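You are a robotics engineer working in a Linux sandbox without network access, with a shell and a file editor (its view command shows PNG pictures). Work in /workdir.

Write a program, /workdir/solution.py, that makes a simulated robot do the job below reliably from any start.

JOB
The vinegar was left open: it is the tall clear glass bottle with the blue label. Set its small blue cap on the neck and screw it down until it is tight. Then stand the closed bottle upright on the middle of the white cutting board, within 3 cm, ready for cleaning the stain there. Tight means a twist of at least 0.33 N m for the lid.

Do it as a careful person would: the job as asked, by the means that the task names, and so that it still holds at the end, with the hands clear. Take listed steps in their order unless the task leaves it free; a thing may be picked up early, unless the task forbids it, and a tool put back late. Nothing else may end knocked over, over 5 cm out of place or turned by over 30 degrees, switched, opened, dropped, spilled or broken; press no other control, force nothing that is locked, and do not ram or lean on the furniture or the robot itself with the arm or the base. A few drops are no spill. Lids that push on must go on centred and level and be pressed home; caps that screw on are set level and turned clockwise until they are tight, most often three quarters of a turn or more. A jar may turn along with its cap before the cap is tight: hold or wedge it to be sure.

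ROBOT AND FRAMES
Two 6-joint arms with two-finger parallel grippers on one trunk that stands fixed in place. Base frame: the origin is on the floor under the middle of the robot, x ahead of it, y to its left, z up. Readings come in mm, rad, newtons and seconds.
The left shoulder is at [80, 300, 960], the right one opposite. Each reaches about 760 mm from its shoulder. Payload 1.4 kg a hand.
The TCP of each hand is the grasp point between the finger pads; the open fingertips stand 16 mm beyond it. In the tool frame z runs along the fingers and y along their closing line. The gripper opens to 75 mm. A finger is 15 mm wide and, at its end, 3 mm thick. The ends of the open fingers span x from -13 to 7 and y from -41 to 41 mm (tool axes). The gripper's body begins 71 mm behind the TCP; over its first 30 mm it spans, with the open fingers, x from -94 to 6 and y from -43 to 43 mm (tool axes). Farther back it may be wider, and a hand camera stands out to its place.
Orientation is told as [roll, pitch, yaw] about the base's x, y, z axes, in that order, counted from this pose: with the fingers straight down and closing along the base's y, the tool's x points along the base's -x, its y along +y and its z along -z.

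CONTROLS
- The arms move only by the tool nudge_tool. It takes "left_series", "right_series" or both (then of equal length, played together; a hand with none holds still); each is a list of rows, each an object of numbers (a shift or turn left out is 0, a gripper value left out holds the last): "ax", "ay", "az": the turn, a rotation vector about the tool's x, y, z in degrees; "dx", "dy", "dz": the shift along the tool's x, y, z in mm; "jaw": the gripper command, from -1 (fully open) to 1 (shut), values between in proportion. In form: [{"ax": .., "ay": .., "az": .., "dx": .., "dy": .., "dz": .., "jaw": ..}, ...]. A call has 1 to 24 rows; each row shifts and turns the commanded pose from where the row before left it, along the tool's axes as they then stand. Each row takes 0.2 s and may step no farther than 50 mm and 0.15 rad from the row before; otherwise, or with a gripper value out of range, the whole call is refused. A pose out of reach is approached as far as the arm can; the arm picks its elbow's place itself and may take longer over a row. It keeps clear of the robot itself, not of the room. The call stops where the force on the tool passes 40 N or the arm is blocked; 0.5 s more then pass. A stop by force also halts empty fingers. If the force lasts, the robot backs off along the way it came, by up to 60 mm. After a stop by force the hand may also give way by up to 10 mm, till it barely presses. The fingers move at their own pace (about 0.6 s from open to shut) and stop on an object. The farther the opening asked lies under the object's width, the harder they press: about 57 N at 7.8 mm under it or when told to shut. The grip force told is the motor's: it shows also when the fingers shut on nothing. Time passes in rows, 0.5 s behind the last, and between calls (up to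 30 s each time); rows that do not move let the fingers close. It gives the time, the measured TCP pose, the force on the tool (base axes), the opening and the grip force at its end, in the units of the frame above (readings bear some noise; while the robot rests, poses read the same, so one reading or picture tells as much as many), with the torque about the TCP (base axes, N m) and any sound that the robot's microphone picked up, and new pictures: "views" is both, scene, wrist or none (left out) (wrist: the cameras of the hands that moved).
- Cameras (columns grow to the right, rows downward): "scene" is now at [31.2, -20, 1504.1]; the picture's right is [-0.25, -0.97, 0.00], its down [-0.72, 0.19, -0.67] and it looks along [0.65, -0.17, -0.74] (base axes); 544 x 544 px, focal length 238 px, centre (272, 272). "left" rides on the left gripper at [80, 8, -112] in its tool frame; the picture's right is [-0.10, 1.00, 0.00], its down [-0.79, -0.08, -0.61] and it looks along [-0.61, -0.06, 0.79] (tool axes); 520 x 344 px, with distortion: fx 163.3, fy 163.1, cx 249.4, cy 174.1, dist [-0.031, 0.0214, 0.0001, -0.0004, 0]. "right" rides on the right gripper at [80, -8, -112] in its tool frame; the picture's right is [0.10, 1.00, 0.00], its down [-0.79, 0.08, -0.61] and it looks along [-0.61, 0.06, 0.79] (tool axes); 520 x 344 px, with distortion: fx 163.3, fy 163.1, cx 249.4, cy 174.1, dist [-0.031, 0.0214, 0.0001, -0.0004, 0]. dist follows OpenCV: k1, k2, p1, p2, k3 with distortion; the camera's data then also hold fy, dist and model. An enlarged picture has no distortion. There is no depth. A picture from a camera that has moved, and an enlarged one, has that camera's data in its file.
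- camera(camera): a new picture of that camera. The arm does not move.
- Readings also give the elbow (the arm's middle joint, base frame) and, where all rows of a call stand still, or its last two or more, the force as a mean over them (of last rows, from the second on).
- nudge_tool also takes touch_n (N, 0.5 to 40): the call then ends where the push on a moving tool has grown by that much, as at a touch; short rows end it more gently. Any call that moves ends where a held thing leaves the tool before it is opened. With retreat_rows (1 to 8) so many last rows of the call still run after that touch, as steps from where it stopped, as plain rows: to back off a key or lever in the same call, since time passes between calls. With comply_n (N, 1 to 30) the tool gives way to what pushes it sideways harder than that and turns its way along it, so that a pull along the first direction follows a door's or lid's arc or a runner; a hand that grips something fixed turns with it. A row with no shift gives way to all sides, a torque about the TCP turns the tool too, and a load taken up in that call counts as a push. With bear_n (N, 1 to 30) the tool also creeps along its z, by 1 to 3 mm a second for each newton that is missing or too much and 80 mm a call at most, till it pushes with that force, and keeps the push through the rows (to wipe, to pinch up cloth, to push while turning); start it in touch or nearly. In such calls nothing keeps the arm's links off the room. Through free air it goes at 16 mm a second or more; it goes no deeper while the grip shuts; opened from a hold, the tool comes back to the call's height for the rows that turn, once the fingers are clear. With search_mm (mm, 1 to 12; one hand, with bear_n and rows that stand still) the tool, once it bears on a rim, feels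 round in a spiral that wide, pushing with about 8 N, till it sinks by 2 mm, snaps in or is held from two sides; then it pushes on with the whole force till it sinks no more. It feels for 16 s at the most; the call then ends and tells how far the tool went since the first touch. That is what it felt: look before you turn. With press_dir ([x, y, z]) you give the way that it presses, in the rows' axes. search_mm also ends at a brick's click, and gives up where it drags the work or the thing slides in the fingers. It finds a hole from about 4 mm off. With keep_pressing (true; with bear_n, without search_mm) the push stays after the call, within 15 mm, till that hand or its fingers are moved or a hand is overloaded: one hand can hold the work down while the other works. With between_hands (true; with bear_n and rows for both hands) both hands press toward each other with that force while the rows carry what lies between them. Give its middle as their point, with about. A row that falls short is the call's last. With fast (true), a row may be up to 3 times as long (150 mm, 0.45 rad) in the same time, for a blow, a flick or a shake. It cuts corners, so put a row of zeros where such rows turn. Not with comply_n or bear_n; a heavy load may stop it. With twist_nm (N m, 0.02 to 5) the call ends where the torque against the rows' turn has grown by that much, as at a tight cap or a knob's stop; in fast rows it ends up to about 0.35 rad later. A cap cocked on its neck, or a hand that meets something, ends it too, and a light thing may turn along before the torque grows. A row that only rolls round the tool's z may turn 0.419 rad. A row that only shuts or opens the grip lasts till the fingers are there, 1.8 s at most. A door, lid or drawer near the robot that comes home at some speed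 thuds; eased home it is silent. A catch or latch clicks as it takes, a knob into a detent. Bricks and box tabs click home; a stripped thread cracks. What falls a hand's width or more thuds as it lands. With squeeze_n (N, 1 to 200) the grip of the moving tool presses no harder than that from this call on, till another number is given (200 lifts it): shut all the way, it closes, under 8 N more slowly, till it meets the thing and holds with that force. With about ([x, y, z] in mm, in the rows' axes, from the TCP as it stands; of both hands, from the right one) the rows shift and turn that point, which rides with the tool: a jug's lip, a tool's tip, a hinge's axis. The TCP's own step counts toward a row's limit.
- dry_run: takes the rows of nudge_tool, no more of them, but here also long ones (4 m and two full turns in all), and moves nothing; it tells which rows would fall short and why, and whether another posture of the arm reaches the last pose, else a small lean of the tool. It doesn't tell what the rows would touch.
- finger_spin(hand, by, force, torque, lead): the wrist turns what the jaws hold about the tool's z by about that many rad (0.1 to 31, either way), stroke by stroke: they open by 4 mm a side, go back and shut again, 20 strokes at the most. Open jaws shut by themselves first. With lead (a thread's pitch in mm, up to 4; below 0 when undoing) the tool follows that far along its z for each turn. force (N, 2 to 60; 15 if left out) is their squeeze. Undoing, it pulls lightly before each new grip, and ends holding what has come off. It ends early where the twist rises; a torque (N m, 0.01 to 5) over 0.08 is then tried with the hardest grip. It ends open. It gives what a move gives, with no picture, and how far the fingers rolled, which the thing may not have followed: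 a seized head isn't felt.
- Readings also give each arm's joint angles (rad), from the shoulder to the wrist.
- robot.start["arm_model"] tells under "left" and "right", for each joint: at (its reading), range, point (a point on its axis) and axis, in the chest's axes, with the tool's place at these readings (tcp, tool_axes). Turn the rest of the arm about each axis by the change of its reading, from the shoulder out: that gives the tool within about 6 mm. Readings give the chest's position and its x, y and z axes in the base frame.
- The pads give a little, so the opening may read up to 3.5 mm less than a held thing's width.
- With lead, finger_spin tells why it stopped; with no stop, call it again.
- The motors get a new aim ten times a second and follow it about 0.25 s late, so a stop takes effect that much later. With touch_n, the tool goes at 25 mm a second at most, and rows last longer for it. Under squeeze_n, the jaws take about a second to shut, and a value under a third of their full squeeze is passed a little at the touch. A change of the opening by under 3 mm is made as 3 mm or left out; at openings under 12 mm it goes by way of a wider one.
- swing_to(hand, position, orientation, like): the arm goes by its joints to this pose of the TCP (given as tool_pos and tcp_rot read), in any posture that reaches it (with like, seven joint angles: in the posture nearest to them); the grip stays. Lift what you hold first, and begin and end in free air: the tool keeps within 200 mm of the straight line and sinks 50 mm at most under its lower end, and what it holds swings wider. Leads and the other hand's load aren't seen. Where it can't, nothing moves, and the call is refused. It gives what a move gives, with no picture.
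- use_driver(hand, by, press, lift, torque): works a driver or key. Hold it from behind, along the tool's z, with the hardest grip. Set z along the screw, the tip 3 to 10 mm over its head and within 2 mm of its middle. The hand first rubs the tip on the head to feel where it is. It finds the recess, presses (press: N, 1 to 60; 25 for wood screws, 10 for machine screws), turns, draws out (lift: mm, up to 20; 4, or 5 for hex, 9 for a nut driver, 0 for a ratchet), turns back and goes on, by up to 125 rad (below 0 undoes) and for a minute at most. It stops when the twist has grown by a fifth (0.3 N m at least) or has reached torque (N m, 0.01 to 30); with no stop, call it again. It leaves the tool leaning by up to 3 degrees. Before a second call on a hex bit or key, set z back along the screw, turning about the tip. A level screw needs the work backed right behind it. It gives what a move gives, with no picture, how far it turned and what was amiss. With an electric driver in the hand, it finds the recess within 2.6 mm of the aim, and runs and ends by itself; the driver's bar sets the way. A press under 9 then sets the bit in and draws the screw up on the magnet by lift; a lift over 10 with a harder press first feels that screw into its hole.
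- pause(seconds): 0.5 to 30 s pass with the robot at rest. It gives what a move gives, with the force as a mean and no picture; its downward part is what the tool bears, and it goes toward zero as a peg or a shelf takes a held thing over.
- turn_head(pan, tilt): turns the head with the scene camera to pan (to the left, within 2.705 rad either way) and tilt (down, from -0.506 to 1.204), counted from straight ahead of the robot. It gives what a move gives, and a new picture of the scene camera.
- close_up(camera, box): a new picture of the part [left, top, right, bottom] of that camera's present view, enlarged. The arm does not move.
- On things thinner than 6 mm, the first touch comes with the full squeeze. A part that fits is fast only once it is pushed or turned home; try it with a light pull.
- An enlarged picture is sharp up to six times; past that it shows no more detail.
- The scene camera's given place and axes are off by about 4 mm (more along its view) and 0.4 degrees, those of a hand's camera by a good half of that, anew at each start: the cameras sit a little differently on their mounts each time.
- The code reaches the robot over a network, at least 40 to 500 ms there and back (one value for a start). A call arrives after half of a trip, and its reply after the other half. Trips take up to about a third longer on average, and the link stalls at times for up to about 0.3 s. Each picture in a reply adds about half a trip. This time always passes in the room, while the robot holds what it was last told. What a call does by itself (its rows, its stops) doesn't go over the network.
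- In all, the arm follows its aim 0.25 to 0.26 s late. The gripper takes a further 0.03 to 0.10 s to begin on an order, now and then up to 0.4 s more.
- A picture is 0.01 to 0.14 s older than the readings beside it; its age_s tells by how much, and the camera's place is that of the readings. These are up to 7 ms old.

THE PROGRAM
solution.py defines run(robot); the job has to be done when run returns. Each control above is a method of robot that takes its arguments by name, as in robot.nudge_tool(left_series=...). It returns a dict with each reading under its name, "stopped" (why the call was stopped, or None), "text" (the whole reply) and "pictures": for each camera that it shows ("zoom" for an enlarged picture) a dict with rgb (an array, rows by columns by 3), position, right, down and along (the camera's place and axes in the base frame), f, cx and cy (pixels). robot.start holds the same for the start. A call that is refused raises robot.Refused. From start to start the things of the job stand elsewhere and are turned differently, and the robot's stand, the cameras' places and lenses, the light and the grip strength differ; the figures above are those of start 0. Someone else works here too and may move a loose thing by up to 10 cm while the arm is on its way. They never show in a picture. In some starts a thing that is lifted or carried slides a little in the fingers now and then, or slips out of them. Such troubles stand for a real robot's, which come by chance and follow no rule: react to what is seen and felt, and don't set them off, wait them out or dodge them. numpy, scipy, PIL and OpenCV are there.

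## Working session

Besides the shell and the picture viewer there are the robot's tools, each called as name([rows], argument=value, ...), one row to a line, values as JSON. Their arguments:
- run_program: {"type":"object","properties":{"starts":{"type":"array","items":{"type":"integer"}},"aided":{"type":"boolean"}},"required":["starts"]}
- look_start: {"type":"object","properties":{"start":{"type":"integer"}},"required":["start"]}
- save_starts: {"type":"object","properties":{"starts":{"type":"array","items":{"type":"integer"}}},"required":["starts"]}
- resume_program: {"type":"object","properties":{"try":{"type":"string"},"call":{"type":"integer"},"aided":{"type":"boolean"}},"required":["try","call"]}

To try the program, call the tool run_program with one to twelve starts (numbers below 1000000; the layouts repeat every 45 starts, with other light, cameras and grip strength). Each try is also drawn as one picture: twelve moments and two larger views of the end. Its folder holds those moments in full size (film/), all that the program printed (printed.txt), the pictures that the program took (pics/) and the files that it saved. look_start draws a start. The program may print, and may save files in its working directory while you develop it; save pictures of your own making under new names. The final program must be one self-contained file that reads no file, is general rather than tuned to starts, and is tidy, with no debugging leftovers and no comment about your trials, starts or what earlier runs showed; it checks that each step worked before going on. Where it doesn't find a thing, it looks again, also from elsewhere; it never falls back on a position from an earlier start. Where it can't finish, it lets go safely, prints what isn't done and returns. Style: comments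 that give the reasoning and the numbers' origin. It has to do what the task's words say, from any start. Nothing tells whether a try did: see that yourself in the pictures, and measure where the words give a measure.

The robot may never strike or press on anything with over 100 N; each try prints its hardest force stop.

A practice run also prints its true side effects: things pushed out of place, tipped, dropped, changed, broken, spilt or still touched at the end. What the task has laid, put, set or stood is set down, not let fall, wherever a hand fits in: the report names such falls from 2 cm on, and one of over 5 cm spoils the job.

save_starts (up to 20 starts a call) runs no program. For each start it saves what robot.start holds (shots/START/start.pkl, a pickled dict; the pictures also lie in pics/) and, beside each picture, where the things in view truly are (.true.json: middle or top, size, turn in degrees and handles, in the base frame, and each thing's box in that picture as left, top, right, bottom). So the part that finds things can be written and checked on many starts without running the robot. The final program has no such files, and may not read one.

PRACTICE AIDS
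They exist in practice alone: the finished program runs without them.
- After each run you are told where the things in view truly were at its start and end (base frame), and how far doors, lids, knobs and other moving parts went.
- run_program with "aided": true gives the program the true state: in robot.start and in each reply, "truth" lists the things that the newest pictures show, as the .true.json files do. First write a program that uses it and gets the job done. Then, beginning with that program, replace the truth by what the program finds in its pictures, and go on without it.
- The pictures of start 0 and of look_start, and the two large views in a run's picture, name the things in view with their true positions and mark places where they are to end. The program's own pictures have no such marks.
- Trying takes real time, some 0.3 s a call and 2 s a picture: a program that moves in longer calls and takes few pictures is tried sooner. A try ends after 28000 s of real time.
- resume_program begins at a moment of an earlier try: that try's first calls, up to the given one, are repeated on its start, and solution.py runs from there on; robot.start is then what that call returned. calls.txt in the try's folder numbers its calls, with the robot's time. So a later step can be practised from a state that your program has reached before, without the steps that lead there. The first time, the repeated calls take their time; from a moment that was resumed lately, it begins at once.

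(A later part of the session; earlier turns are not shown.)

```bash
cd /workdir && ls && wc -l src/*.py solution.py && cat mk.py && cat src/p0_head.py src/dbg.py src/p1_view.py
```

```text
arm0.py
cal1.py
cal2.py
cam.py
devlib.py
dv.py
e1.py
e2.py
e2r.py
e3r.py
fits.py
jl.py
jl2.py
jl3.py
kin.py
manh.py
mk.py
mont.py
ov.py
pics
plan.py
reach.py
reach2.py
runs
sc.py
sc2.py
shots
solution.py
src
src_old
start0
tab.py
vis.py
x4.py
x5.py
x6.py
x7.py
x8.py
xm.py
   27 src/dbg.py
   20 src/p0_head.py
  159 src/p1_view.py
  247 src/p2_arm.py
   92 src/p3_scene.py
  471 src/p4_job.py
 1016 solution.py
 2032 total
import sys,pickle
src=''.join(open(f).read() for f in ['src/p0_head.py','src/dbg.py','src/p1_view.py','src/p2_arm.py','src/p3_scene.py','src/p4_job.py'])
if len(sys.argv)>1:
    b=pickle.load(open(f'runs/{sys.argv[1]}/states.pkl','rb'))[sys.argv[2]]
    body=open(sys.argv[3]).read() if len(sys.argv)>3 else 'def go(job): job.work()\n'
    src+='\nSTATE=%r\n'%b+body+'def run(robot):\n    try: go(restore(robot))\n    finally: dump()\n'
open('solution.py','w').write(src); compile(src,'s','exec')
import numpy as np
import cv2
from scipy.ndimage import map_coordinates
from scipy.spatial.transform import Rotation

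UP = np.array([0.0, 0.0, 1.0])
FINGERS_DOWN = np.diag([-1.0, 1.0, -1.0])


def turn(rotvec):
    return Rotation.from_rotvec(rotvec).as_matrix()


def rotvec(R):
    return Rotation.from_matrix(R).as_rotvec()


def unit(v):
    return v / np.maximum(np.linalg.norm(v, axis=-1, keepdims=True), 1e-9)


import pickle
np.set_printoptions(precision=2,suppress=True,linewidth=200)
_LOG=open('log.txt','w'); FITS=[]; SCENES=[]; STATES={}
def log(*a): print(*a,file=_LOG,flush=True)
def sounds(r): return [l for l in r['text'].split('\n') if not l.startswith(('time_s','left_','right_','chest','head pan','left joints allow','right joints allow','scene','truth','taken')) and 'picture' not in l] or ''
def movelog(a,p,R,miss):
    p1,R1=a.pose(); r=a.link.reading; z=R1[:,2]
    log(f"{a.link.calls} {r['time_s']:.0f}s {a.side[0]}",p1.round(0),'h%.0f l%.0f'%(np.degrees(np.arctan2(z[1],z[0])),np.degrees(np.arccos(-z[2]))),'e',(p1-p).round(1),'a',np.degrees(rotvec(R1@R.T)).round(1),'ld %.1f'%a.load,'Fz',a.read('ft_force')[2],'Tz',a.read('torque')[2],'o',a.read('opening'),'MISS %.0f'%miss if miss>1 else '',sounds(r))
def tr(link,tag=''):
    if not link.reading.get('truth'): return
    T=link.call('camera',camera='scene')['truth']
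    log('   TRUE',tag,*[(o['name'][:3],o['centre'],o['yaw'],o['tilt']) for o in T if o['name'] in('condiment bottle','plastic board') or o['name']=='lid' and o['size'][0]<40])
def pack(v): return dict(v.__dict__,rgb=v.rgb.astype(np.uint8))
def dump():
    pickle.dump([(t,pack(v),*r) for t,v,*r in FITS],open('fits.pkl','wb')); pickle.dump([(t,pack(v)) for t,v in SCENES],open('scenes.pkl','wb'))
def ck(job,tag):
    arm=lambda a:{k:(v.__dict__ if isinstance(v,Chain) else v) for k,v in a.__dict__.items() if k not in('link','wide')}
    STATES[str(job.link.calls)]=pickle.dumps(dict(calls=job.link.calls,left=arm(job.left),right=arm(job.right),job={k:v for k,v in job.__dict__.items() if k not in('link','left','right')}))
    log('== CK',tag,'call',job.link.calls); pickle.dump(STATES,open('states.pkl','wb'))
def restore(robot):
    s=pickle.loads(STATE); job=Job.__new__(Job); job.__dict__.update(s['job']); job.link=Link(robot); job.link.calls=s['calls']
    for side in('left','right'):
        a=Arm.__new__(Arm); a.__dict__.update(s[side]); a.link=job.link; setattr(job,side,a)
        for k in('as_read','actual'):
            c=Chain.__new__(Chain); c.__dict__=s[side][k]; setattr(a,k,c)
    return job

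class View:
    """A picture and its camera. (R, t) takes the camera from where it is read to where it is."""

    def __init__(self, pic, R=np.eye(3), t=np.zeros(3)):
        self.rgb = np.asarray(pic["rgb"], np.float32)
        self.size = np.array(self.rgb.shape[1::-1])
        self.eye = R @ np.array(pic["position"], float) + t
        axes = np.array([pic["right"], pic["down"], pic["along"]], float)
        self.axes = Rotation.from_matrix(axes).as_matrix() @ R.T
        self.f = np.array([pic["f"], pic.get("fy") or pic["f"]], float)
        self.centre = np.array([pic["cx"], pic["cy"]], float)
        dist = pic.get("dist")
        self.k = None if dist is None else np.array(dist, float)[[0, 1, 4]]

    def _stretch(self, r2):
        return 1 + r2 * (self.k[0] + r2 * (self.k[1] + r2 * self.k[2]))

    def project(self, points):
        X = (np.asarray(points) - self.eye) @ self.axes.T
        d = X[..., :2] / np.maximum(X[..., 2:], 1.0)
        if self.k is not None:
            d = d * self._stretch((d * d).sum(-1, keepdims=True))
        return d * self.f + self.centre

    def rays(self, pixels):
        d = (np.asarray(pixels) - self.centre) / self.f
        if self.k is not None:
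            r = np.linspace(0.001, 2.2, 200)
            g = self._stretch(r * r)
            d = d / np.interp(np.linalg.norm(d, axis=-1, keepdims=True), r * g, g)
        return unit(np.concatenate([d, np.ones_like(d[..., :1])], -1) @ self.axes)

    def px_per_mm(self, point):
        return self.f[0] / max((point - self.eye) @ self.axes[2], 1.0)


def sample(image, pixels):
    return map_coordinates(image, [pixels[..., 1] - 0.5, pixels[..., 0] - 0.5], order=1)


def arc(r, h, start, end, n=14):
    return [(r, a, h) for a in np.radians(np.linspace(start, end, n + 1))]


def flank(r, side, h0, h1, n=10):
    return [(r, side * np.pi / 2, h) for h in np.linspace(h0, h1, n + 1)]


def cap_edges(height):
    """height: of the eye over the cap's middle"""
    top = arc(CT, CH, 115, 245) if height > CH else arc(CT, CH, 65, -65)
    edges = [arc(CB, -CH, -65, 65), flank(CR, 1, -6, 6), top, flank(CR, -1, 6, -6)]
    return edges


def screwed_cap_edges(height):
    return cap_edges(height)[1:]


def ring_edges(height):
    low, high = (RO, RI) if height > 0 else (RI, RO)
    return [arc(low, -RH, -65, 65), flank(RO, 1, -RH * 0.7, RH * 0.7), arc(high, RH, 65, -65),
            flank(RO, -1, RH * 0.7, -RH * 0.7)]

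CT, CH, CB, CR = 14.6, 8.8, 15.6, 15.6
RO, RI, RH = 15.42, 13.7, 2.05


def trace(view, edges, centres, axis=UP):
    """Where the edges of a round thing at each of the centres lie in the picture: points, outward normals"""
    centres = np.atleast_2d(centres)
    to_eye = view.eye - centres
    front = unit(to_eye - (to_eye @ axis)[:, None] * axis)[:, None]
    side = np.cross(axis, front)
    points, normals = [], []
    for edge in edges:
        r, a, h = np.array(edge).T[..., None]
        u = view.project(centres[:, None] + r * np.cos(a) * front + r * np.sin(a) * side + h * axis)
        d = unit(u[:, 1:] - u[:, :-1])
        points.append((u[:, 1:] + u[:, :-1]) / 2)
        normals.append(np.stack([-d[..., 1], d[..., 0]], -1))
    return points, normals


def blueness(rgb):
    """0 for grey, white and the turquoise wall, 1 for the cap's blue, in light or shade."""
    return np.clip((rgb[..., 2] - rgb[..., 1]) / (rgb[..., 2] + 25) / 0.35, 0, 1)


def search(view, shape, centres, grain, axis=UP):
    """Scores each centre by how well blue gives way to other colours along all its edges"""
    mid = centres.mean(0)
    sigma = max(0.8, 0.6 * grain * view.px_per_mm(mid))
    rgb = cv2.GaussianBlur(view.rgb, (0, 0), 0.8)
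    blue = blueness(rgb) * 0.5 + np.clip((rgb[..., 2] - rgb[..., 1]) / 80, 0, 1) * 0.5
    gy, gx = np.gradient(cv2.GaussianBlur(blue, (0, 0), sigma))
    norm = np.hypot(gx, gy) + 0.06 / sigma
    gx, gy = gx / norm, gy / norm
    edges = [e[::2] for e in shape((view.eye - mid) @ axis)]
    score = np.ones(len(centres))
    for u, n in zip(*trace(view, edges, centres, axis)):
        part = -(sample(gx, u) * n[..., 0] + sample(gy, u) * n[..., 1]).mean(1)
        score *= np.maximum(part, 0) + 0.05
    return score ** (1 / len(edges))


def frustum(view, near, spread, depth, grain):
    """Places round `near`: across the line of sight in steps of grain"""
    ray = near - view.eye
    a = unit(np.cross(view.axes[1], ray))
    b = unit(np.cross(ray, a))
    s = np.arange(-spread, spread + 0.01, grain)
    step = np.linalg.norm(ray) * grain / 20
    d = np.arange(-np.ceil(depth / step), np.ceil(depth / step) + 0.5) * step
    A, B, D = [g.reshape(-1, 1) for g in np.meshgrid(s, s, d)]
    return view.eye + (ray + A * a + B * b) * (1 + D / np.linalg.norm(ray))


def refine(view, shape, centre, axis=UP, tilt=0.0, reaches=(1.6, 1.0, 0.6, 0.5), dbg=None):
    """Draws the model's edges onto the picture's."""
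    scale = view.px_per_mm(centre)
    rgb = cv2.GaussianBlur(view.rgb, (0, 0), max(0.8, 0.15 * scale))
    e1 = unit(np.cross(axis, view.eye - centre))
    e2 = np.cross(axis, e1)
    edges = shape((view.eye - centre) @ axis)

    def lean(x):
        return turn(tilt * (x[3] * e1 + x[4] * e2)) @ axis

    def model(x):
        u, n = trace(view, edges, x[:3], lean(x))
        return np.concatenate(u, 1)[0], np.concatenate(n, 1)[0]

    x = np.r_[centre, 0, 0]
    for reach in reaches:
        u, n = model(x)
        offs = np.arange(-reach * scale - 1.5, reach * scale + 1.6, 0.25)
        line = u[:, None] + n[:, None] * offs[:, None]
        colour = np.stack([sample(rgb[..., i], line) for i in range(3)], -1)
        drop = colour[:, :-4] - colour[:, 4:]
        inner = blueness(colour[:, :-4])
        bluer = np.maximum(drop[..., 2] - drop[..., 1], 0)
        strength = (bluer + 0.25 * np.linalg.norm(drop, axis=-1) * (inner > 0.3)) * np.exp(-0.5 * (offs[2:-2] / (reach * scale + 1)) ** 2)
        best = strength.argmax(1)
        seen = (best > 0) & (best < strength.shape[1] - 1) & (strength.max(1) > 1.5)
        found = u + n * offs[2:-2][best][:, None]
        for _ in range(4):
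            u = model(x)[0]
            miss = ((found - u) * n).sum(1) / scale
            J = np.stack([((model(x + d)[0] - u) * n).sum(1) / scale / 0.01 for d in 0.01 * np.eye(5)], 1)
            w = seen / (1 + (miss / (0.25 * reach + 0.3 / scale)) ** 2) ** 2
            prior = np.diag([1e-4, 1e-4, 1e-4, 0.05, 0.05])
            x = x + np.linalg.solve((J.T * w) @ J + prior, (J.T * w) @ miss - prior[:, 3:] @ x[3:])
    good = seen & (np.abs(miss) < 0.3 + 0.5 / scale)
    parts = [g.mean() for g in np.split(good, np.cumsum([len(e) - 1 for e in edges])[:-1])]
    if dbg is not None:
        dbg.append((view, u, found, good, miss, [len(e) - 1 for e in edges]))
    return x[:3], lean(x), np.array(parts)
```

```bash
cd /workdir && cat src/p2_arm.py
```

```text
def straight_edges(view):
    """The picture's straight edges, less the gripper's own"""
    rgb = 255 * (cv2.GaussianBlur(view.rgb, (0, 0), 0.6) / 255) ** 0.7
    finder = cv2.createLineSegmentDetector(cv2.LSD_REFINE_STD, 0.8, 0.6, 1.0)
    found = [np.zeros((0, 4))]
    for image in (rgb.mean(2), 128 + 3 * cv2.GaussianBlur(rgb[..., 0] - rgb[..., 1], (0, 0), 0.8)):
        lines = finder.detect(np.clip(image, 0, 255).astype(np.uint8))[0]
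        if lines is not None:
            found.append(lines.reshape(-1, 4) + 0.5)
    lines = np.vstack(found)
    length = np.linalg.norm(lines[:, 2:] - lines[:, :2], axis=1)
    x, y = (((lines[:, :2] + lines[:, 2:]) / 2 - view.centre) / view.f).T
    own = (y > -0.2) & (np.abs(x) < np.interp(y, [-0.2, 0.25, 0.5, 0.75, 1.2], [0.36, 0.78, 0.78, 0.6, 0.45]))
    keep = (length > 15) & ~own
    a, b = view.rays(lines[keep, :2]), view.rays(lines[keep, 2:])
    return unit(np.cross(a, b)), unit(a + b), length[keep]


def attitude_error(view, span):
    normal, middle, length = straight_edges(view)
    noise = 0.003 + 0.3 / length

    def misses(R):
        across = np.sqrt(np.maximum(1 - (middle @ np.swapaxes(R, -1, -2)) ** 2, 0.05))
        return normal @ np.swapaxes(R, -1, -2) / across, across

    steps = np.radians(np.arange(-span, span + 0.1))
    trials = turn(np.stack(np.meshgrid(steps, steps, steps), -1).reshape(-1, 3))
    nearest = np.abs(misses(trials)[0]).min(2)
    R = trials[(np.exp(-0.5 * (nearest / np.hypot(noise, 0.012)) ** 2) @ length).argmax()]
    each = np.arange(len(length))
    for i in range(12):
        miss, across = misses(R)
        axis = np.abs(miss).argmin(1)
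        miss, sd = miss[each, axis], np.hypot(noise, 0.012 * 0.6 ** i)
        weight = 1 / (sd * (1 + (miss / sd) ** 2 / 2)) ** 2
        J = np.cross(normal, R[axis]) / across[each, axis, None]
        info = (J.T * weight) @ J + 100 * np.eye(3)
        R = R @ turn(-np.linalg.solve(info, (J.T * weight) @ miss))
    return rotvec(R), np.linalg.inv(info)


def grip_axes(heading, lean):
    return turn(np.radians(heading) * UP) @ turn([0, -np.radians(lean), 0]) @ FINGERS_DOWN


def ahead(heading):
    return np.array([np.cos(np.radians(heading)), np.sin(np.radians(heading)), 0])


class Chain:
    """An arm's six joints, from robot.start["arm_model"]; `offset` is what the joints lie off their readings."""

    def __init__(self, start, side):
        model, axes, chest = start["arm_model"][side], np.array(start["chest axes"], float), start["chest position"]
        self.used = np.linalg.norm(model["axis"], axis=1) > 0.5
        self.rest = np.array(model["at"])[self.used]
        self.low, self.high = np.array(model["range"])[self.used].T
        self.points = np.array(model["point"])[self.used] @ axes + chest
        self.axes = unit(np.array(model["axis"])[self.used] @ axes)
        self.tcp = np.array(model["tcp"]) @ axes + chest
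        self.tool = Rotation.from_matrix((np.array(model["tool_axes"]) @ axes).T).as_matrix()
        self.offset = np.zeros(6)

    def forward(self, q):
        R, t, points, axes = np.eye(3), np.zeros(3), [], []
        for point, axis, step in zip(self.points, self.axes, turn(self.axes * (q + self.offset - self.rest)[:, None])):
            points.append(R @ point + t)
            axes.append(R @ axis)
            R, t = R @ step, t + R @ (point - step @ point)
        p = R @ self.tcp + t
        return p, R @ self.tool, np.vstack([np.cross(axes, p - np.array(points)).T, np.array(axes).T])

    def inverse(self, p, R, q):
        weight = np.array([1, 1, 1, 200, 200, 200.0])
        for _ in range(40):
            p1, R1, J = self.forward(q)
            miss = np.r_[p - p1, rotvec(R @ R1.T)] * weight
            if np.linalg.norm(miss) < 0.02:
                break
            J = J * weight[:, None]
            dq = np.linalg.solve(J.T @ J + 25 * np.eye(6), J.T @ miss)
            q = np.clip(q + dq * min(1, 0.3 / np.abs(dq).max()), self.floor, self.high)
        return q, np.linalg.norm(miss)

    @property
    def floor(self):
        return np.maximum(self.low, [-9, -9, ELBOW_STRAIGHT, -9, -9, -9])


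ELBOW_STRAIGHT = 0.32
FRICTION = np.array([3.6, 12, 9, 7.5, 4.5, 5]) * 1e-3
STIFFNESS = np.array([80, 80, 80, 10, 10, 10]) * 1e3


def wrench(down=0.0, twist=0.0):
    return np.array([0, 0, -down, 0, 0, 1000 * twist])


class Setback(Exception):
    """A step did not work"""


class Link:
    def __init__(self, robot):
        self.robot, self.reading = robot, dict(robot.start)
        self.calls = 0  # DBG

    def call(self, name, **arguments):
        try:
            reply = getattr(self.robot, name)(**arguments)
        except self.robot.Refused as refusal:
            raise Setback(f"{name} was refused: {refusal}") from None
        self.reading.update(reply)
        self.calls += 1  # DBG
        return reply

    def enlarge(self, camera, view, points):
        pixels = view.project(points)
        half = view.size / 2 * np.clip((np.ptp(pixels, axis=0) / view.size).max(), 1 / 6, 1)
        middle = np.clip((pixels.min(0) + pixels.max(0)) / 2, half, view.size - half)
        box = [int(round(v)) for v in np.r_[middle - half, middle + half]]
        return self.call("close_up", camera=camera, box=box)["pictures"]["zoom"]


class Arm:
    def __init__(self, link, side):
        self.link, self.side = link, side
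        self.as_read, self.actual = Chain(link.reading, side), Chain(link.reading, side)
        self.sights = []
        self.aim = self.read_pose()
        self.load = 0.0
        self.shift = np.zeros(3)
        self.camera_shift = np.zeros(3)

    def read(self, name):
        return self.link.reading[f"{self.side}_{name}"]

    def read_pose(self):
        R = Rotation.from_euler("xyz", self.read("tcp_rot")).as_matrix() @ FINGERS_DOWN
        return np.array(self.read("tool_pos"), float), R

    def joints(self):
        return self.as_read.inverse(*self.read_pose(), np.array(self.read("joint angles"))[self.as_read.used])[0]

    def pose(self):
        p, R, _ = self.actual.forward(self.joints())
        return p + self.shift, R

    def bearing(self, point):
        d = point - self.actual.points[0]
        return np.degrees(np.arctan2(d[1], d[0]))

    def distance(self, points):
        return np.linalg.norm((points - self.actual.points[0])[..., :2], axis=-1)

    def reaches(self, p, R, margin=0.06):
        q, miss = self.actual.inverse(p - self.shift, R, self.actual.rest)
        return miss < 1 and (q > self.actual.floor + margin).all() and (q < self.actual.high - margin).all()

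    def view(self, pic):
        (p0, R0), (p, R) = self.read_pose(), self.pose()
        return View(pic, R @ R0.T, p - R @ R0.T @ p0 + R @ self.camera_shift)

    def look(self):
        self.wide = self.link.call("camera", camera=self.side)["pictures"][self.side]
        return self.view(self.wide)

    def enlarge(self, points):
        return self.view(self.link.enlarge(self.side, self.view(self.wide), points))

    def calibrate(self, span=3):
        error, cov = attitude_error(self.look(), span)
        J = self.actual.forward(self.joints())[2][3:]
        self.sights.append((J, error + J @ self.actual.offset, np.linalg.inv(cov + np.radians(0.3) ** 2 * np.eye(3))))
        trust = np.ones(len(self.sights))
        for _ in range(8):
            A, b = np.diag(np.radians([0.7, 0.7, 0.7, 3, 3, 3]) ** -2.0), np.zeros(6)
            for w, (J, seen, info) in zip(trust, self.sights):
                A, b = A + w * J.T @ info @ J, b + w * J.T @ info @ seen
            offset = np.linalg.solve(A, b)
            trust = [1 / (1 + (np.linalg.norm(seen - J @ offset) / 0.015) ** 2) for J, seen, _ in self.sights]
        self.actual.offset = offset
        log('cal', self.side, np.degrees(error), np.degrees(offset))  # DBG

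    def follow(self, poses, push=np.zeros(6), opening=None):
        q = self.joints()
        anchor, way, rows = q.copy(), np.zeros(6), []
        for (p, R), extra in zip(poses, np.broadcast_to(push, (len(poses), 6))):
            q, miss = self.actual.inverse(p - self.shift, R, q)
            moved = np.abs(q - anchor) > 0.0012
            way[moved], anchor[moved] = np.sign(q - anchor)[moved], q[moved]
            torques = self.actual.forward(q)[2].T @ (extra + wrench(down=-self.load))
            command = np.clip(q + way * FRICTION + torques / STIFFNESS, self.as_read.floor, self.as_read.high)
            (p0, R0), (p1, R1, _) = self.aim, self.as_read.forward(command)
            w = rotvec(R0.T @ R1)
            n = int(max(np.linalg.norm(p1 - p0) / 48, np.linalg.norm(w) / 0.145)) + 1
            for k in range(n):
                step = np.r_[(R0 @ turn(w * k / n)).T @ (p1 - p0), np.degrees(w)] / n
                rows.append(dict(zip(("dx", "dy", "dz", "ax", "ay", "az"), map(float, step))))
            self.aim = p1, R1
        if opening is not None:
            rows[0]["jaw"] = jaw_for(opening)
        for i in range(0, len(rows), 24):
            stopped = self.link.call("nudge_tool", **{self.side + "_series": rows[i:i + 24]})["stopped"]
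            if stopped:
                self.aim = self.read_pose()
                log('STOP', self.link.reading['text'])  # DBG
                raise Setback(f"the {self.side} hand was stopped: {stopped}")
        movelog(self, p, R, miss)  # DBG

    def line(self, p, R, step=35):
        p0, R0 = self.pose()
        w = rotvec(R0.T @ R)
        n = int(1.5 * max(np.linalg.norm(p - p0) / step, np.linalg.norm(w) / (step * 0.003))) + 1
        f = np.arange(1, n + 1) / n
        return [(p0 + (p - p0) * s, R0 @ turn(w * s)) for s in f * f * (3 - 2 * f)]

    def move(self, p, R, step=35, **options):
        self.follow(self.line(p, R, step), **options)
        return self.pose()[0] - p

    def bear(self, sag):
        J = self.actual.forward(self.joints())[2][2]
        self.load += sag / (J * J / STIFFNESS).sum()

    def place(self, p, R, within=1.5, height=3.0, **options):
        for _ in range(4):
            miss = self.move(p, R, **options)
            if np.linalg.norm(miss[:2]) < within and abs(miss[2]) < height:
                break
            self.bear(-0.5 * np.clip(miss[2], -10, 10))
        return miss

    def grip(self, force):
        r = self.link.call("nudge_tool", **{self.side + "_series": [{"jaw": 1}]}, squeeze_n=force)
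        log('grip', self.side, self.read('opening'), self.read('gripper_force'), self.pose()[0].round(1), sounds(r))  # DBG
        return self.read("opening")

    def open(self, width=75):
        r = self.link.call("nudge_tool", **{self.side + "_series": [{"jaw": jaw_for(width)}]})
        log('open', self.side, self.read('opening'), self.pose()[0].round(1), sounds(r))  # DBG


def jaw_for(width):
    return float(1 - width / 37.5)
```

```bash
cd /workdir && cat src/p3_scene.py
```

```text
COUNTER = 850.0
SLAB = 30.0
RING_Z = 216.0
BOARD = np.array([300.0, 190.0, 11.0])


def level_grid(low, high, z, step):
    x, y = np.meshgrid(np.arange(low[0], high[0], step), np.arange(low[1], high[1], step), indexing="ij")
    return np.stack([x, y, np.full_like(x, z)], -1)


def brightness(view, points):
    return np.sqrt(sample(cv2.GaussianBlur(view.rgb.mean(2), (0, 0), 0.7), view.project(points)) / 255)


def find_edge(view):
    grid = level_grid((380, -450), (680, 350), COUNTER - SLAB, 2.0)
    light = brightness(view, grid)
    return float(grid[3 + np.median(light[:-6] - light[6:], axis=1).argmax(), 0, 0])


def find_board(view, low, high):
    step = 3.0
    centre = (np.array(low) + high) / 2
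    reach = np.linalg.norm(np.subtract(high, low)) / 2
    best = (0, None, None)
    half = np.round((BOARD[1::-1] + [8, 3]) / 2 / step).astype(int)
    for angle in np.radians(np.arange(-90, 90, 2.0)):
        R = turn(angle * UP)
        grid = level_grid((-reach, -reach), (reach, reach), COUNTER + BOARD[2] / 2, step) @ R.T + np.r_[centre, 0]
        light = brightness(view, grid).astype(np.float32)
        score = 1.0
        for axis in (0, 1):
            along = cv2.blur(light, (2 * half[1] - 8, 1) if axis == 0 else (1, 2 * half[0] - 8))
            rise = np.roll(along, -1, axis) + np.roll(along, -2, axis) - np.roll(along, 1, axis) - np.roll(along, 2, axis)
            score = score * np.maximum(np.roll(rise, half[axis], axis) / 2, 0) * np.maximum(-np.roll(rise, -half[axis], axis) / 2, 0)
        i = np.unravel_index(score.argmax(), score.shape)
        if score[i] ** 0.25 > best[0]:
            best = (float(score[i] ** 0.25), grid[i][:2], angle)
    log('  board score %.2f' % best[0])  # DBG
    return best[1:] if best[0] > 0.25 else None


def bottle_outline(view, rings):
    """how strongly the picture changes across the outline of a bottle under each ring"""
    gy, gx = np.gradient(cv2.GaussianBlur(np.sqrt(view.rgb.mean(2) / 255), (0, 0), 1.5 * view.px_per_mm(rings.mean(0))))
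    norm = np.hypot(gx, gy) + 0.006
    profile = [(33, -195), (33, -85), (16, -25)]
    r, h = [np.interp(np.linspace(0, 2, 21), [0, 1, 2], v) for v in zip(*profile)]
    edges = [[(a, s * np.pi / 2, b) for a, b in zip(r, h)] for s in (1, -1)] + [arc(32, -213, -60, 60, 8)]
    return np.mean([np.abs(sample(gx / norm, u) * n[..., 0] + sample(gy / norm, u) * n[..., 1]).mean(1) for u, n in zip(*trace(view, edges, rings))], 0)


def sightings(view, shape, low, high, z, count=4):
    grid = level_grid(low, high, z, 1.5).reshape(-1, 3)
    front = grid + 13 * unit((view.eye - grid) * [1, 1, 0])
    grid = grid[sample(blueness(cv2.GaussianBlur(view.rgb, (0, 0), 0.8)), view.project(front)) > 0.3]
    if not len(grid):
        return []
    score = search(view, shape, grid, 1.5)
    found = []
    while len(found) < count and score.max() > 0.1:
        best = grid[score.argmax()]
        found.append((float(score.max()), best))
        score[np.linalg.norm(grid - best, axis=1) < 25] = 0
    return found


def solid_blue(view, centre):
    spots = view.project(centre) + view.px_per_mm(centre) * (level_grid((-9, -9), (10, 10), 0, 3)[..., :2])
    return (sample(blueness(cv2.GaussianBlur(view.rgb, (0, 0), 0.8)), spots) > 0.4).mean()


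def find_cap(view, low, high):
    found = [(score * solid_blue(view, c), c) for score, c in sightings(view, cap_edges, low, high, COUNTER + CAP_Z)]
    log('  cap scores', [round(f[0], 2) for f in found])  # DBG
    score, centre = max(found, key=lambda f: f[0], default=(0, None))
    return centre if score > 0.55 else None


def find_bottle(view, low, high):
    found = [(score, c, False) for score, c in sightings(view, ring_edges, low, high, COUNTER + RING_Z)]
    found += [(score * solid_blue(view, c) * 1.2, c - 12 * UP, True) for score, c in sightings(view, screwed_cap_edges, low, high, COUNTER + RING_Z + 12)]
    found = [(score * bottle_outline(view, c[None])[0], c, capped) for score, c, capped in found]
    log('  bottle scores', [round(f[0], 2) for f in found])  # DBG
    score, ring, capped = max(found, key=lambda f: f[0], default=(0, None, False))
    return (ring, capped) if score > 0.35 else (None, False)


def on_ray(view, point, rise):
    return point + (view.eye - point) * rise / (view.eye[2] - point[2])
```

```bash
cd /workdir && sed -n 1,420p src/p4_job.py
```

```text
CAP_Z = 9.0
ON_RIM, ON_THREAD, HOME_GAP = 26.5, 14.5, 11.3
TURN_LEAN, STEEP_LEAN, BODY_LEAN, NECK_LEAN = 65, 45, 70, 93
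BODY_Z, NECK_Z = 88.0, 197.0
CAP_OPENING = 52
HAND = np.array([(x, y, z) for x in (6, -44, -94) for y in (-43, 0, 43) for z in (-71, -101)]
                + [(x, s * y, z) for s in (1, -1) for x, y, z in ((0, 30, 16), (0, 40, -25), (-45, 42, -30), (-44, 62, -70))], float)
CAMERA = np.array([80.0, 0, -112])


def box_corners(low, high):
    return np.array(np.meshgrid(*zip(low, high)), float).reshape(3, -1).T


def measure(arm, shape, near, spread, axis=UP, tilt=0.0):
    view = arm.enlarge(box_corners(near - spread - 18, near + spread + 18))
    grain = max(0.8, spread / 16)
    centres = frustum(view, near, spread, spread, grain)
    score = search(view, shape, centres, grain, axis)
    D = []  # DBG
    centre, axis, parts = refine(view, shape, centres[score.argmax()], axis, tilt, dbg=D)
    FITS.append(('%d %s %.2f' % (arm.link.calls, shape.__name__[:-6], score.max()), *D[0], shape.__name__, near, spread, axis, tilt))  # DBG
    log('  fit', len(FITS) - 1, shape.__name__[:-6], centre, centre - near, np.degrees(axis[:2]), '%.2f' % score.max(), parts)  # DBG
    if score.max() < 0.5 or parts.mean() < 0.7 or parts.min() < 0.3:
        raise Setback(f"the {arm.side} hand's camera does not show the {shape.__name__[:-6].replace('_', ' ')} where it should be")
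    return centre, axis


def cap_grip(cap, heading, lean):
    drop = 16 * np.cos(np.radians(lean)) + 7 * np.sin(np.radians(lean))
    return cap + (drop + 2 - CAP_Z) * UP - 2 * ahead(heading), grip_axes(heading, lean)


class Job:
    def __init__(self, robot):
        self.link = Link(robot)
        self.left, self.right = Arm(self.link, "left"), Arm(self.link, "right")
        self.tight = False
        self.lifted = None
        self.edge = self.board = self.ring = self.cap = None

    # ---- looking

    def rest(self, arm):
        p, R = ([320.0, 400, 980], grip_axes(10, 35)) if arm is self.left else ([270.0, -500, 980], grip_axes(-10, 35))
        arm.move(np.array(p), R, opening=75)

    def begin(self):
        for arm, side in ((self.left, 1), (self.right, -1)):
            arm.calibrate(9)
            arm.move(np.array([360.0, 300 * side, 970]), grip_axes(0, 15))
            arm.place(np.array([400.0, 240 * side, 1020]), grip_axes(-20 * side, 70), 5, 5)
            arm.calibrate()
            self.rest(arm)
            arm.calibrate()

    def scene_views(self, pan, tilt):
        wide = View(self.link.call("turn_head", pan=pan, tilt=tilt)["pictures"]["scene"])
        self.edge = find_edge(wide)
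        for y0, y1 in ((-110, 380), (-600, 120)):
            low, high = (self.edge - 20, y0), (self.edge + 340, y1)
            view = View(self.link.enlarge("scene", wide, box_corners((*low, COUNTER), (*high, COUNTER + 250))))
            yield view, low, high

    def hand_views(self, arm, y, heading):
        arm.move(np.array([self.edge - 80, y, COUNTER + 330]), grip_axes(heading, 35))
        arm.look()
        low, high = (self.edge - 20, y - 350), (self.edge + 340, y + 200)
        view = arm.enlarge(box_corners((*low, COUNTER), (*high, COUNTER)))
        self.rest(arm)
        yield view, low, high

    def survey(self):
        self.board = self.ring = self.cap = None
        self.capped = False
        for views in (self.scene_views(-0.05, 0.75), self.scene_views(-0.2, 0.9),
                      self.hand_views(self.left, 330, -30), self.hand_views(self.right, -100, 10)):
            for view, low, high in views:
                SCENES.append((self.link.calls, view))  # DBG
                if self.board is None and low[1] < -400:
                    self.board = find_board(view, low, high)
                if self.ring is None:
                    self.ring, self.capped = find_bottle(view, low, high)
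                if self.cap is None:
                    self.cap = find_cap(view, low, high)
                if self.board is not None and self.ring is not None and (self.capped or self.cap is not None):
                    if self.off_board(self.ring) < 0:
                        self.ring = on_ray(view, self.ring, BOARD[2])
                    log('SURVEY edge', self.edge, 'board', self.board, 'ring', self.ring, 'capped', self.capped, 'cap', self.cap)  # DBG
                    tr(self.link, 'survey')  # DBG
                    return
        missing = "board" if self.board is None else "bottle" if self.ring is None else "cap"
        raise Setback(f"the {missing} is not to be seen")

    # ---- planning

    def off_board(self, points):
        centre, angle = self.board
        local = np.abs((points[..., :2] - centre) @ turn(angle * UP)[:2, :2]) - BOARD[1::-1] / 2
        return np.linalg.norm(np.maximum(local, 0), axis=-1) + np.minimum(local.max(-1), 0)

    def room(self, p, R, ring):
        points = p + np.vstack([HAND, CAMERA]) @ R.T
        radius = np.interp(points[:, 2] - ring[2], [-85, -20], [33, 16])
        radius[-1] += 18
        return (np.linalg.norm(points[:, :2] - ring[:2], axis=1) - radius).min()

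    def cap_heading(self, ring, lean):
        options = []
        for heading in range(-85, 50, 5):
            p, R = cap_grip(self.cap, heading, lean)
            camera = p + R @ CAMERA
            floor = COUNTER + BOARD[2] * (self.off_board(camera) < 20)
            room = min(self.room(p + d * (UP - 0.4 * ahead(heading)), R, ring) for d in (0, 40, 80, 120))
            room = min(room - 8, np.hypot(max(self.edge - camera[0], 0), max(camera[2] - floor, 0)) - 18)
            if room > 6:
                options.append((min(room, 30) - 0.1 * abs(heading - self.left.bearing(self.cap)), heading))
        return next((h for _, h in sorted(options, reverse=True) if self.left.reaches(*cap_grip(self.cap, h, lean))), None)

    def strain(self, spots):
        return np.maximum(self.left.distance(spots) - 612, self.right.distance(spots) - 692)

    def work_spots(self):
        spots = level_grid((self.edge + 56, -60), (self.edge + 200, 220), COUNTER + RING_Z, 8).reshape(-1, 3)
        spots = spots[(self.strain(spots) < -6) & (self.off_board(spots) > 48)]
        cost = np.maximum(self.strain(spots), -35) - 0.3 * np.minimum(spots[:, 0] - self.edge, 90)
        return spots[np.argsort(cost + 0.05 * np.linalg.norm(spots - self.ring, axis=1))]

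    def passes_cap(self, spot):
        if self.capped:
            return False
        path = np.linspace(self.ring, spot, 20)[:, :2] - self.cap[:2]
        gaps = np.linalg.norm(path, axis=1)
        return gaps.min() < min(70, gaps[0]) or gaps[-1] < 75

    def next_step(self):
        if self.tight and self.capped:
            return self.deliver
        self.tight = False
        if self.strain(self.ring) < 0 and self.off_board(self.ring) > 25:
            spots = [self.ring]
        else:
            spots = list(self.work_spots())
        for spot in spots[::3]:
            if not self.passes_cap(spot) and (self.capped or self.cap_heading(spot, TURN_LEAN) is not None):
                return self.close if spot is self.ring else lambda: self.fetch(spot)
        if not self.capped and self.cap_heading(self.ring, STEEP_LEAN) is not None:
            return self.park_cap
        spots = [s for s in self.work_spots() if self.capped or np.linalg.norm((s - self.cap)[:2]) > 110]
        if not spots:
            raise Setback("there is no free place for the bottle within reach of both hands")
        return lambda: self.fetch(spots[0])

    # ---- the bottle

    def sight_bottle(self, arm, spread):
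        shape, near = (screwed_cap_edges, self.ring + 12 * UP) if self.capped else (ring_edges, self.ring)
        arm.shift += near - measure(arm, shape, near, spread)[0]

    def take_bottle(self, arm, heading, lean, height, width):
        R, u = grip_axes(heading, lean), ahead(heading)
        p = self.ring + (height - RING_Z) * UP
        look = p + max(138 - height, 0) * UP
        arm.move(look - 135 * u, R, opening=75)
        arm.calibrate()
        self.sight_bottle(arm, 28)
        arm.place(look - 80 * u, R)
        arm.look()
        self.sight_bottle(arm, 10)
        arm.place(p - 58 * u, R)
        miss = arm.move(p + 2 * u, R, step=12)
        if np.linalg.norm(miss) > 14:
            raise Setback("the hand did not get round the bottle")
        if not width - 8 < arm.grip(60) < width + 8:
            raise Setback("the bottle is not between the fingers")
        arm.move(*arm.pose())
        tr(self.link, 'took bottle')  # DBG

    def carry(self, arm, shift, rise, swing):
        p, R = arm.pose()
        self.lifted = arm, arm.load
        top = p + rise * UP
        for _ in range(8):
            sag = -arm.move(top, R, step=12)[2]
            if abs(sag) < 5:
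                break
            arm.bear(0.8 * sag)
        else:
            raise Setback("the bottle did not come up")
        tr(self.link, 'lifted')  # DBG
        R = turn(np.radians(swing) * UP) @ R
        arm.move(top + shift * [1, 1, 0], R, step=20)
        arm.place(top + shift * [1, 1, 0], R, 3, 6, step=12)
        tr(self.link, 'carried')  # DBG
        arm.move(p + shift, R, step=8)
        self.set_down()

    def set_down(self):
        arm, empty = self.lifted
        weight, arm.load, self.lifted = arm.load - empty, empty, None
        arm.follow([arm.pose()] * 14, push=[wrench(down=d) for d in np.linspace(-weight, 1, 14)])
        arm.move(*arm.pose())
        tr(self.link, 'set down')  # DBG

    def withdraw(self, arm):
        arm.open()
        p, R = arm.pose()
        back = -unit(R[:, 2] * [1, 1, 0])
        arm.move(p + 70 * back + 8 * UP, R, step=15)
        arm.move(p + 140 * back + max(COUNTER + 140 - p[2], 8) * UP, R)
        self.rest(arm)

    def fetch(self, spot):
        ck(self, 'fetch %s' % spot)  # DBG
        arm = min((self.left, self.right), key=lambda a: a.distance(self.ring) + 30 * (a is self.right))
        heading = arm.bearing(self.ring)
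        if not arm.reaches(self.ring + (NECK_Z - RING_Z) * UP - 15 * ahead(heading), grip_axes(heading, NECK_LEAN), 0):
            raise Setback("the bottle is out of reach")
        self.take_bottle(arm, heading, NECK_LEAN, NECK_Z, 29)
        over = self.passes_cap(spot) or self.off_board(np.linspace(self.ring, spot, 20)).min() < 40
        self.carry(arm, spot - self.ring, 36 if over else 18, arm.bearing(spot) - heading)
        self.withdraw(arm)

    def deliver(self):
        ck(self, 'deliver')  # DBG
        goal = np.r_[self.board[0], COUNTER + BOARD[2] + RING_Z]
        heading = self.right.bearing(self.ring) + 10
        if not self.right.reaches(self.ring + (BODY_Z - RING_Z) * UP, grip_axes(heading, BODY_LEAN)):
            return self.fetch(self.work_spots()[0])
        self.take_bottle(self.right, heading, BODY_LEAN, BODY_Z, 64)
        self.carry(self.right, goal - self.ring, goal[2] - self.ring[2] + 18, self.right.bearing(goal) + 10 - heading)
        self.withdraw(self.right)

    # ---- the cap

    def pick_cap(self, lean):
        arm, heading = self.left, self.cap_heading(self.ring, lean)
        (p, R), u = cap_grip(self.cap, heading, lean), ahead(heading)
        arm.move(p - 130 * u + 110 * UP, R, opening=CAP_OPENING)
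        arm.calibrate()
        arm.move(p - 40 * u + 95 * UP, R)
        arm.look()
        arm.shift += self.cap - measure(arm, cap_edges, self.cap, 28)[0]
        arm.place(p - 5 * u + 35 * UP, R)
        arm.look()
        arm.shift += self.cap - measure(arm, cap_edges, self.cap, 8)[0]
        arm.place(p + 20 * UP, R)
        if np.linalg.norm(arm.move(p, R, step=8)) > 7:
            raise Setback("the hand did not get down to the cap")
        if not 27 < arm.grip(32) < 34:
            raise Setback("the cap is not between the fingers")
        p1, R1 = arm.pose()
        self.held, self.held_axis = R1.T @ (self.cap - p1) * [1, 0, 1], R1.T @ UP
        self.cap_in_hand = True
        arm.move(p + 30 * UP - 5 * u, R, step=15)
        self.sight_held_cap()
        tr(self.link, 'picked')  # DBG
        return heading

    def sight_held_cap(self):
        arm = self.left
        arm.look()
        p, R = arm.pose()
        centre, axis = measure(arm, cap_edges, p + R @ self.held, 6, R @ self.held_axis, 0.09)
        self.held, self.held_axis = R.T @ (centre - p), R.T @ axis
        arm.camera_shift[1] -= self.held[1]
        self.held[1] = 0
        log('  held', self.held, 'cam', arm.camera_shift)  # DBG

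    def cap_pose(self, centre, heading, lean):
        R = grip_axes(heading, lean)
        R = turn(np.cross(grip_axes(heading, self.lean) @ self.held_axis, UP)) @ R
        return centre - R @ self.held, R

    def put_cap(self, place):
        arm = self.left
        heading = arm.bearing(place)
        arm.move(*self.cap_pose(place + 25 * UP, heading, self.lean), step=25)
        arm.move(*self.cap_pose(place, heading, self.lean), step=8)
        arm.move(*arm.pose(), push=wrench(down=1.2))
        arm.move(*arm.pose())
        arm.open(CAP_OPENING)
        self.cap_in_hand = False
        p, R = arm.pose()
        arm.move(p + 50 * UP - 10 * ahead(heading), R, step=15)

    def parking_place(self):
        return np.array([self.edge + 85, max(self.ring[1] + 130, 270), COUNTER + CAP_Z])

    def park_cap(self):
        ck(self, 'park')  # DBG
        self.lean = STEEP_LEAN
        self.pick_cap(STEEP_LEAN)
        self.put_cap(self.parking_place())
        self.rest(self.left)

    def sight_gap(self, look=True):
        ring = measure(self.left, ring_edges, self.ring, 7)[0]
        p, R = self.left.pose()
        return p + R @ self.held - ring

    def seat_cap(self, heading):
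        arm, u = self.left, ahead(heading)

        def at(forward, height, tilt):
            return self.cap_pose(self.ring + forward * u + height * UP, heading, TURN_LEAN + tilt)

        p, R = arm.pose()
        arm.move(np.r_[(p - 45 * unit(R[:, 2] * [1, 1, 0]))[:2], self.ring[2] + 50], R)
        arm.move(*at(-15, 52, 8))
        arm.calibrate()
        self.sight_bottle(arm, 16)
        for _ in range(4):
            arm.place(*at(-4, ON_RIM + 10, 8))
            self.sight_held_cap()
            self.sight_bottle(arm, 6)
            arm.place(*at(-4, ON_RIM + 8, 8), within=1.2)
            tr(self.link, 'above')  # DBG
            heights = np.linspace(ON_RIM + 6, ON_RIM - 2, 6)
            arm.follow([at(-4, z, 8) for z in heights], push=[wrench(down=d) for d in np.linspace(0, 1, 6)])
            arm.follow([at(*row) for row in np.linspace((-3.5, ON_RIM - 2, 8), (3.5, ON_RIM - 4, 8), 10)], push=wrench(down=1.5))
            arm.follow([at(*row) for row in np.linspace((3.5, ON_RIM - 4, 8), (0, ON_THREAD + 1, 0), 10)], push=wrench(down=2))
            self.sight_held_cap()
            gap = self.sight_gap()
            tilt = np.degrees(np.linalg.norm((arm.pose()[1] @ self.held_axis)[:2]))
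            log('  seated?', gap, tilt)  # DBG
            tr(self.link, 'seated')  # DBG
            if gap[2] < ON_THREAD + 3 and tilt < 4:
                self.cap_in_hand = False
                return
            p, R = arm.pose()
            arm.move(p + (ON_RIM + 12 - gap[2]) * UP, R, step=8)
        raise Setback("the cap does not go over the neck")

    def regrip(self, centre, heading):
        arm = self.left
        self.held, self.held_axis = [(grip_axes(0, TURN_LEAN).T @ v) for v in ([1.0, 0, -4], UP)]
        for _ in range(2):
            arm.look()
            centre = measure(arm, screwed_cap_edges, centre, 8)[0]
            p, R = self.cap_pose(centre, heading, TURN_LEAN)
            if np.linalg.norm(arm.pose()[0] - p) > 2.5:
                arm.place(p, R, 2, 2.5)
            break
        if not 27 < arm.grip(32) < 34:
            raise Setback("the cap is not between the fingers")
        p, R = arm.pose()
        self.held = R.T @ (centre - p) * [1, 0, 1]

    def twist(self):
        return (self.left.read("torque")[2] - self.right.read("torque")[2]) / 2

    def stroke(self, heading, last):
        arm, hold = self.left, self.right.pose()
        p, R = arm.pose()
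        centre, twist, most, steps = p + R @ self.held, 0.0, 0.0, 0
        while heading > last and most < 0.6 and steps < 9:
            snug = most > 0.22
            if snug:
                if not steps:
                    arm.grip(50)
                steps += 1
                self.right.follow([hold], push=wrench(2, twist))
            headings = [heading - 2.5] if snug else np.linspace(heading, max(heading - 10, last), 5)[1:]
            arm.follow([self.cap_pose(centre, h, TURN_LEAN) for h in headings], push=wrench(2.5, -twist * snug))
            heading, twist = headings[-1], self.twist()
            most = max(most, twist)
            p, R = arm.pose()
            centre[:2] += (0.2 if snug else 0.6) * (p + R @ self.held - centre)[:2]
            log('  twist %.0f %.2f' % (heading, twist))  # DBG
        if steps:
            for share in (0.5, 0):
                arm.follow([self.cap_pose(centre, heading + 2 * (1 - share), TURN_LEAN)], push=wrench(0, -twist * share))
                self.right.follow([hold], push=wrench(0, twist * share))
        arm.move(*arm.pose())
        arm.open(48)
        tr(self.link, 'stroke')  # DBG
        return centre, heading, most >= 0.6 or steps == 9 and most > 0.45

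    def close(self):
        ck(self, 'close')  # DBG
        left, right = self.left, self.right
        body = self.ring + (BODY_Z - RING_Z) * UP
        holds = [h for h in range(80, 45, -5) if right.reaches(body + 5 * ahead(h), grip_axes(h, BODY_LEAN), 0.12)]
        if not holds:
            raise Setback("the right hand cannot hold the bottle there")
        self.take_bottle(right, holds[0], BODY_LEAN, BODY_Z, 64)
        self.lean = TURN_LEAN
        if not self.capped:
            self.pick_cap(TURN_LEAN)
        span = [h for h in range(-70, holds[0] - 64, 5) if left.reaches(self.ring + 24 * UP, grip_axes(h, TURN_LEAN))]
        if len(span) < 6:
            raise Setback("the left hand cannot turn the cap there")
        first, last = span[-1], max(span[0], span[-1] - 70)
        log('  span', holds[0], first, last)  # DBG
        if self.capped:
            heading = first
            centre = self.ring + 13 * UP
            left.move(centre - 120 * ahead(first) + 30 * UP, grip_axes(first, TURN_LEAN), opening=48)
            left.move(centre - 45 * ahead(first) + 10 * UP, grip_axes(first, TURN_LEAN))
            left.calibrate()
            self.sight_bottle(left, 28)
            left.place(centre + 4 * UP, grip_axes(first, TURN_LEAN), step=12)
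            self.regrip(centre, first)
        else:
            heading = min(first, holds[0] - 88)
            self.seat_cap(heading)
        ck(self, 'seated')  # DBG
        for _ in range(18):
            centre, heading, tight = self.stroke(heading, last)
            if tight:
                break
            left.follow([self.cap_pose(centre, h, TURN_LEAN) for h in np.linspace(heading, first, 13)[1:]])
            heading = first
            self.regrip(centre, heading)
        else:
            raise Setback("the cap turns without getting tight")
        left.look()
```

```bash
cd /workdir && sed -n '421,$p' src/p4_job.py
```

```text
        cap, axis = measure(left, cap_edges, centre, 8, tilt=0.09)
        gap = cap - measure(left, ring_edges, cap - HOME_GAP * UP, 3)[0]
        log('  closed?', gap, np.degrees(axis[:2]))  # DBG
        self.tight = True
        self.withdraw(left)
        self.withdraw(right)

    # ---- the whole

    def let_go(self):
        if self.lifted:
            self.set_down()
        if getattr(self, 'cap_in_hand', False) and self.left.read("opening") > 20:
            self.put_cap(self.parking_place())
        self.cap_in_hand = False
        for arm in (self.left, self.right):
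            if arm.pose()[0][0] > 400:
                self.withdraw(arm)
            else:
                self.rest(arm)

    def done(self):
        return self.tight and self.capped and np.linalg.norm(self.ring[:2] - self.board[0]) < 16

    def work(self):
        setbacks = []
        for _ in range(20):
            try:
                self.survey()
                if self.done():
                    print("Done")
                    return
                self.next_step()()
            except Setback as setback:
                log('SETBACK', setback)  # DBG
                tr(self.link, 'setback')  # DBG
                ck(self, 'setback')  # DBG
                setbacks.append(str(setback))
                self.let_go()
                if len(setbacks) > 3:
                    break
        print("Not done:", setbacks)


def run(robot):
    try:  # DBG
        job = Job(robot)
        job.begin()
        job.work()
    finally:  # DBG
        dump()  # DBG
```

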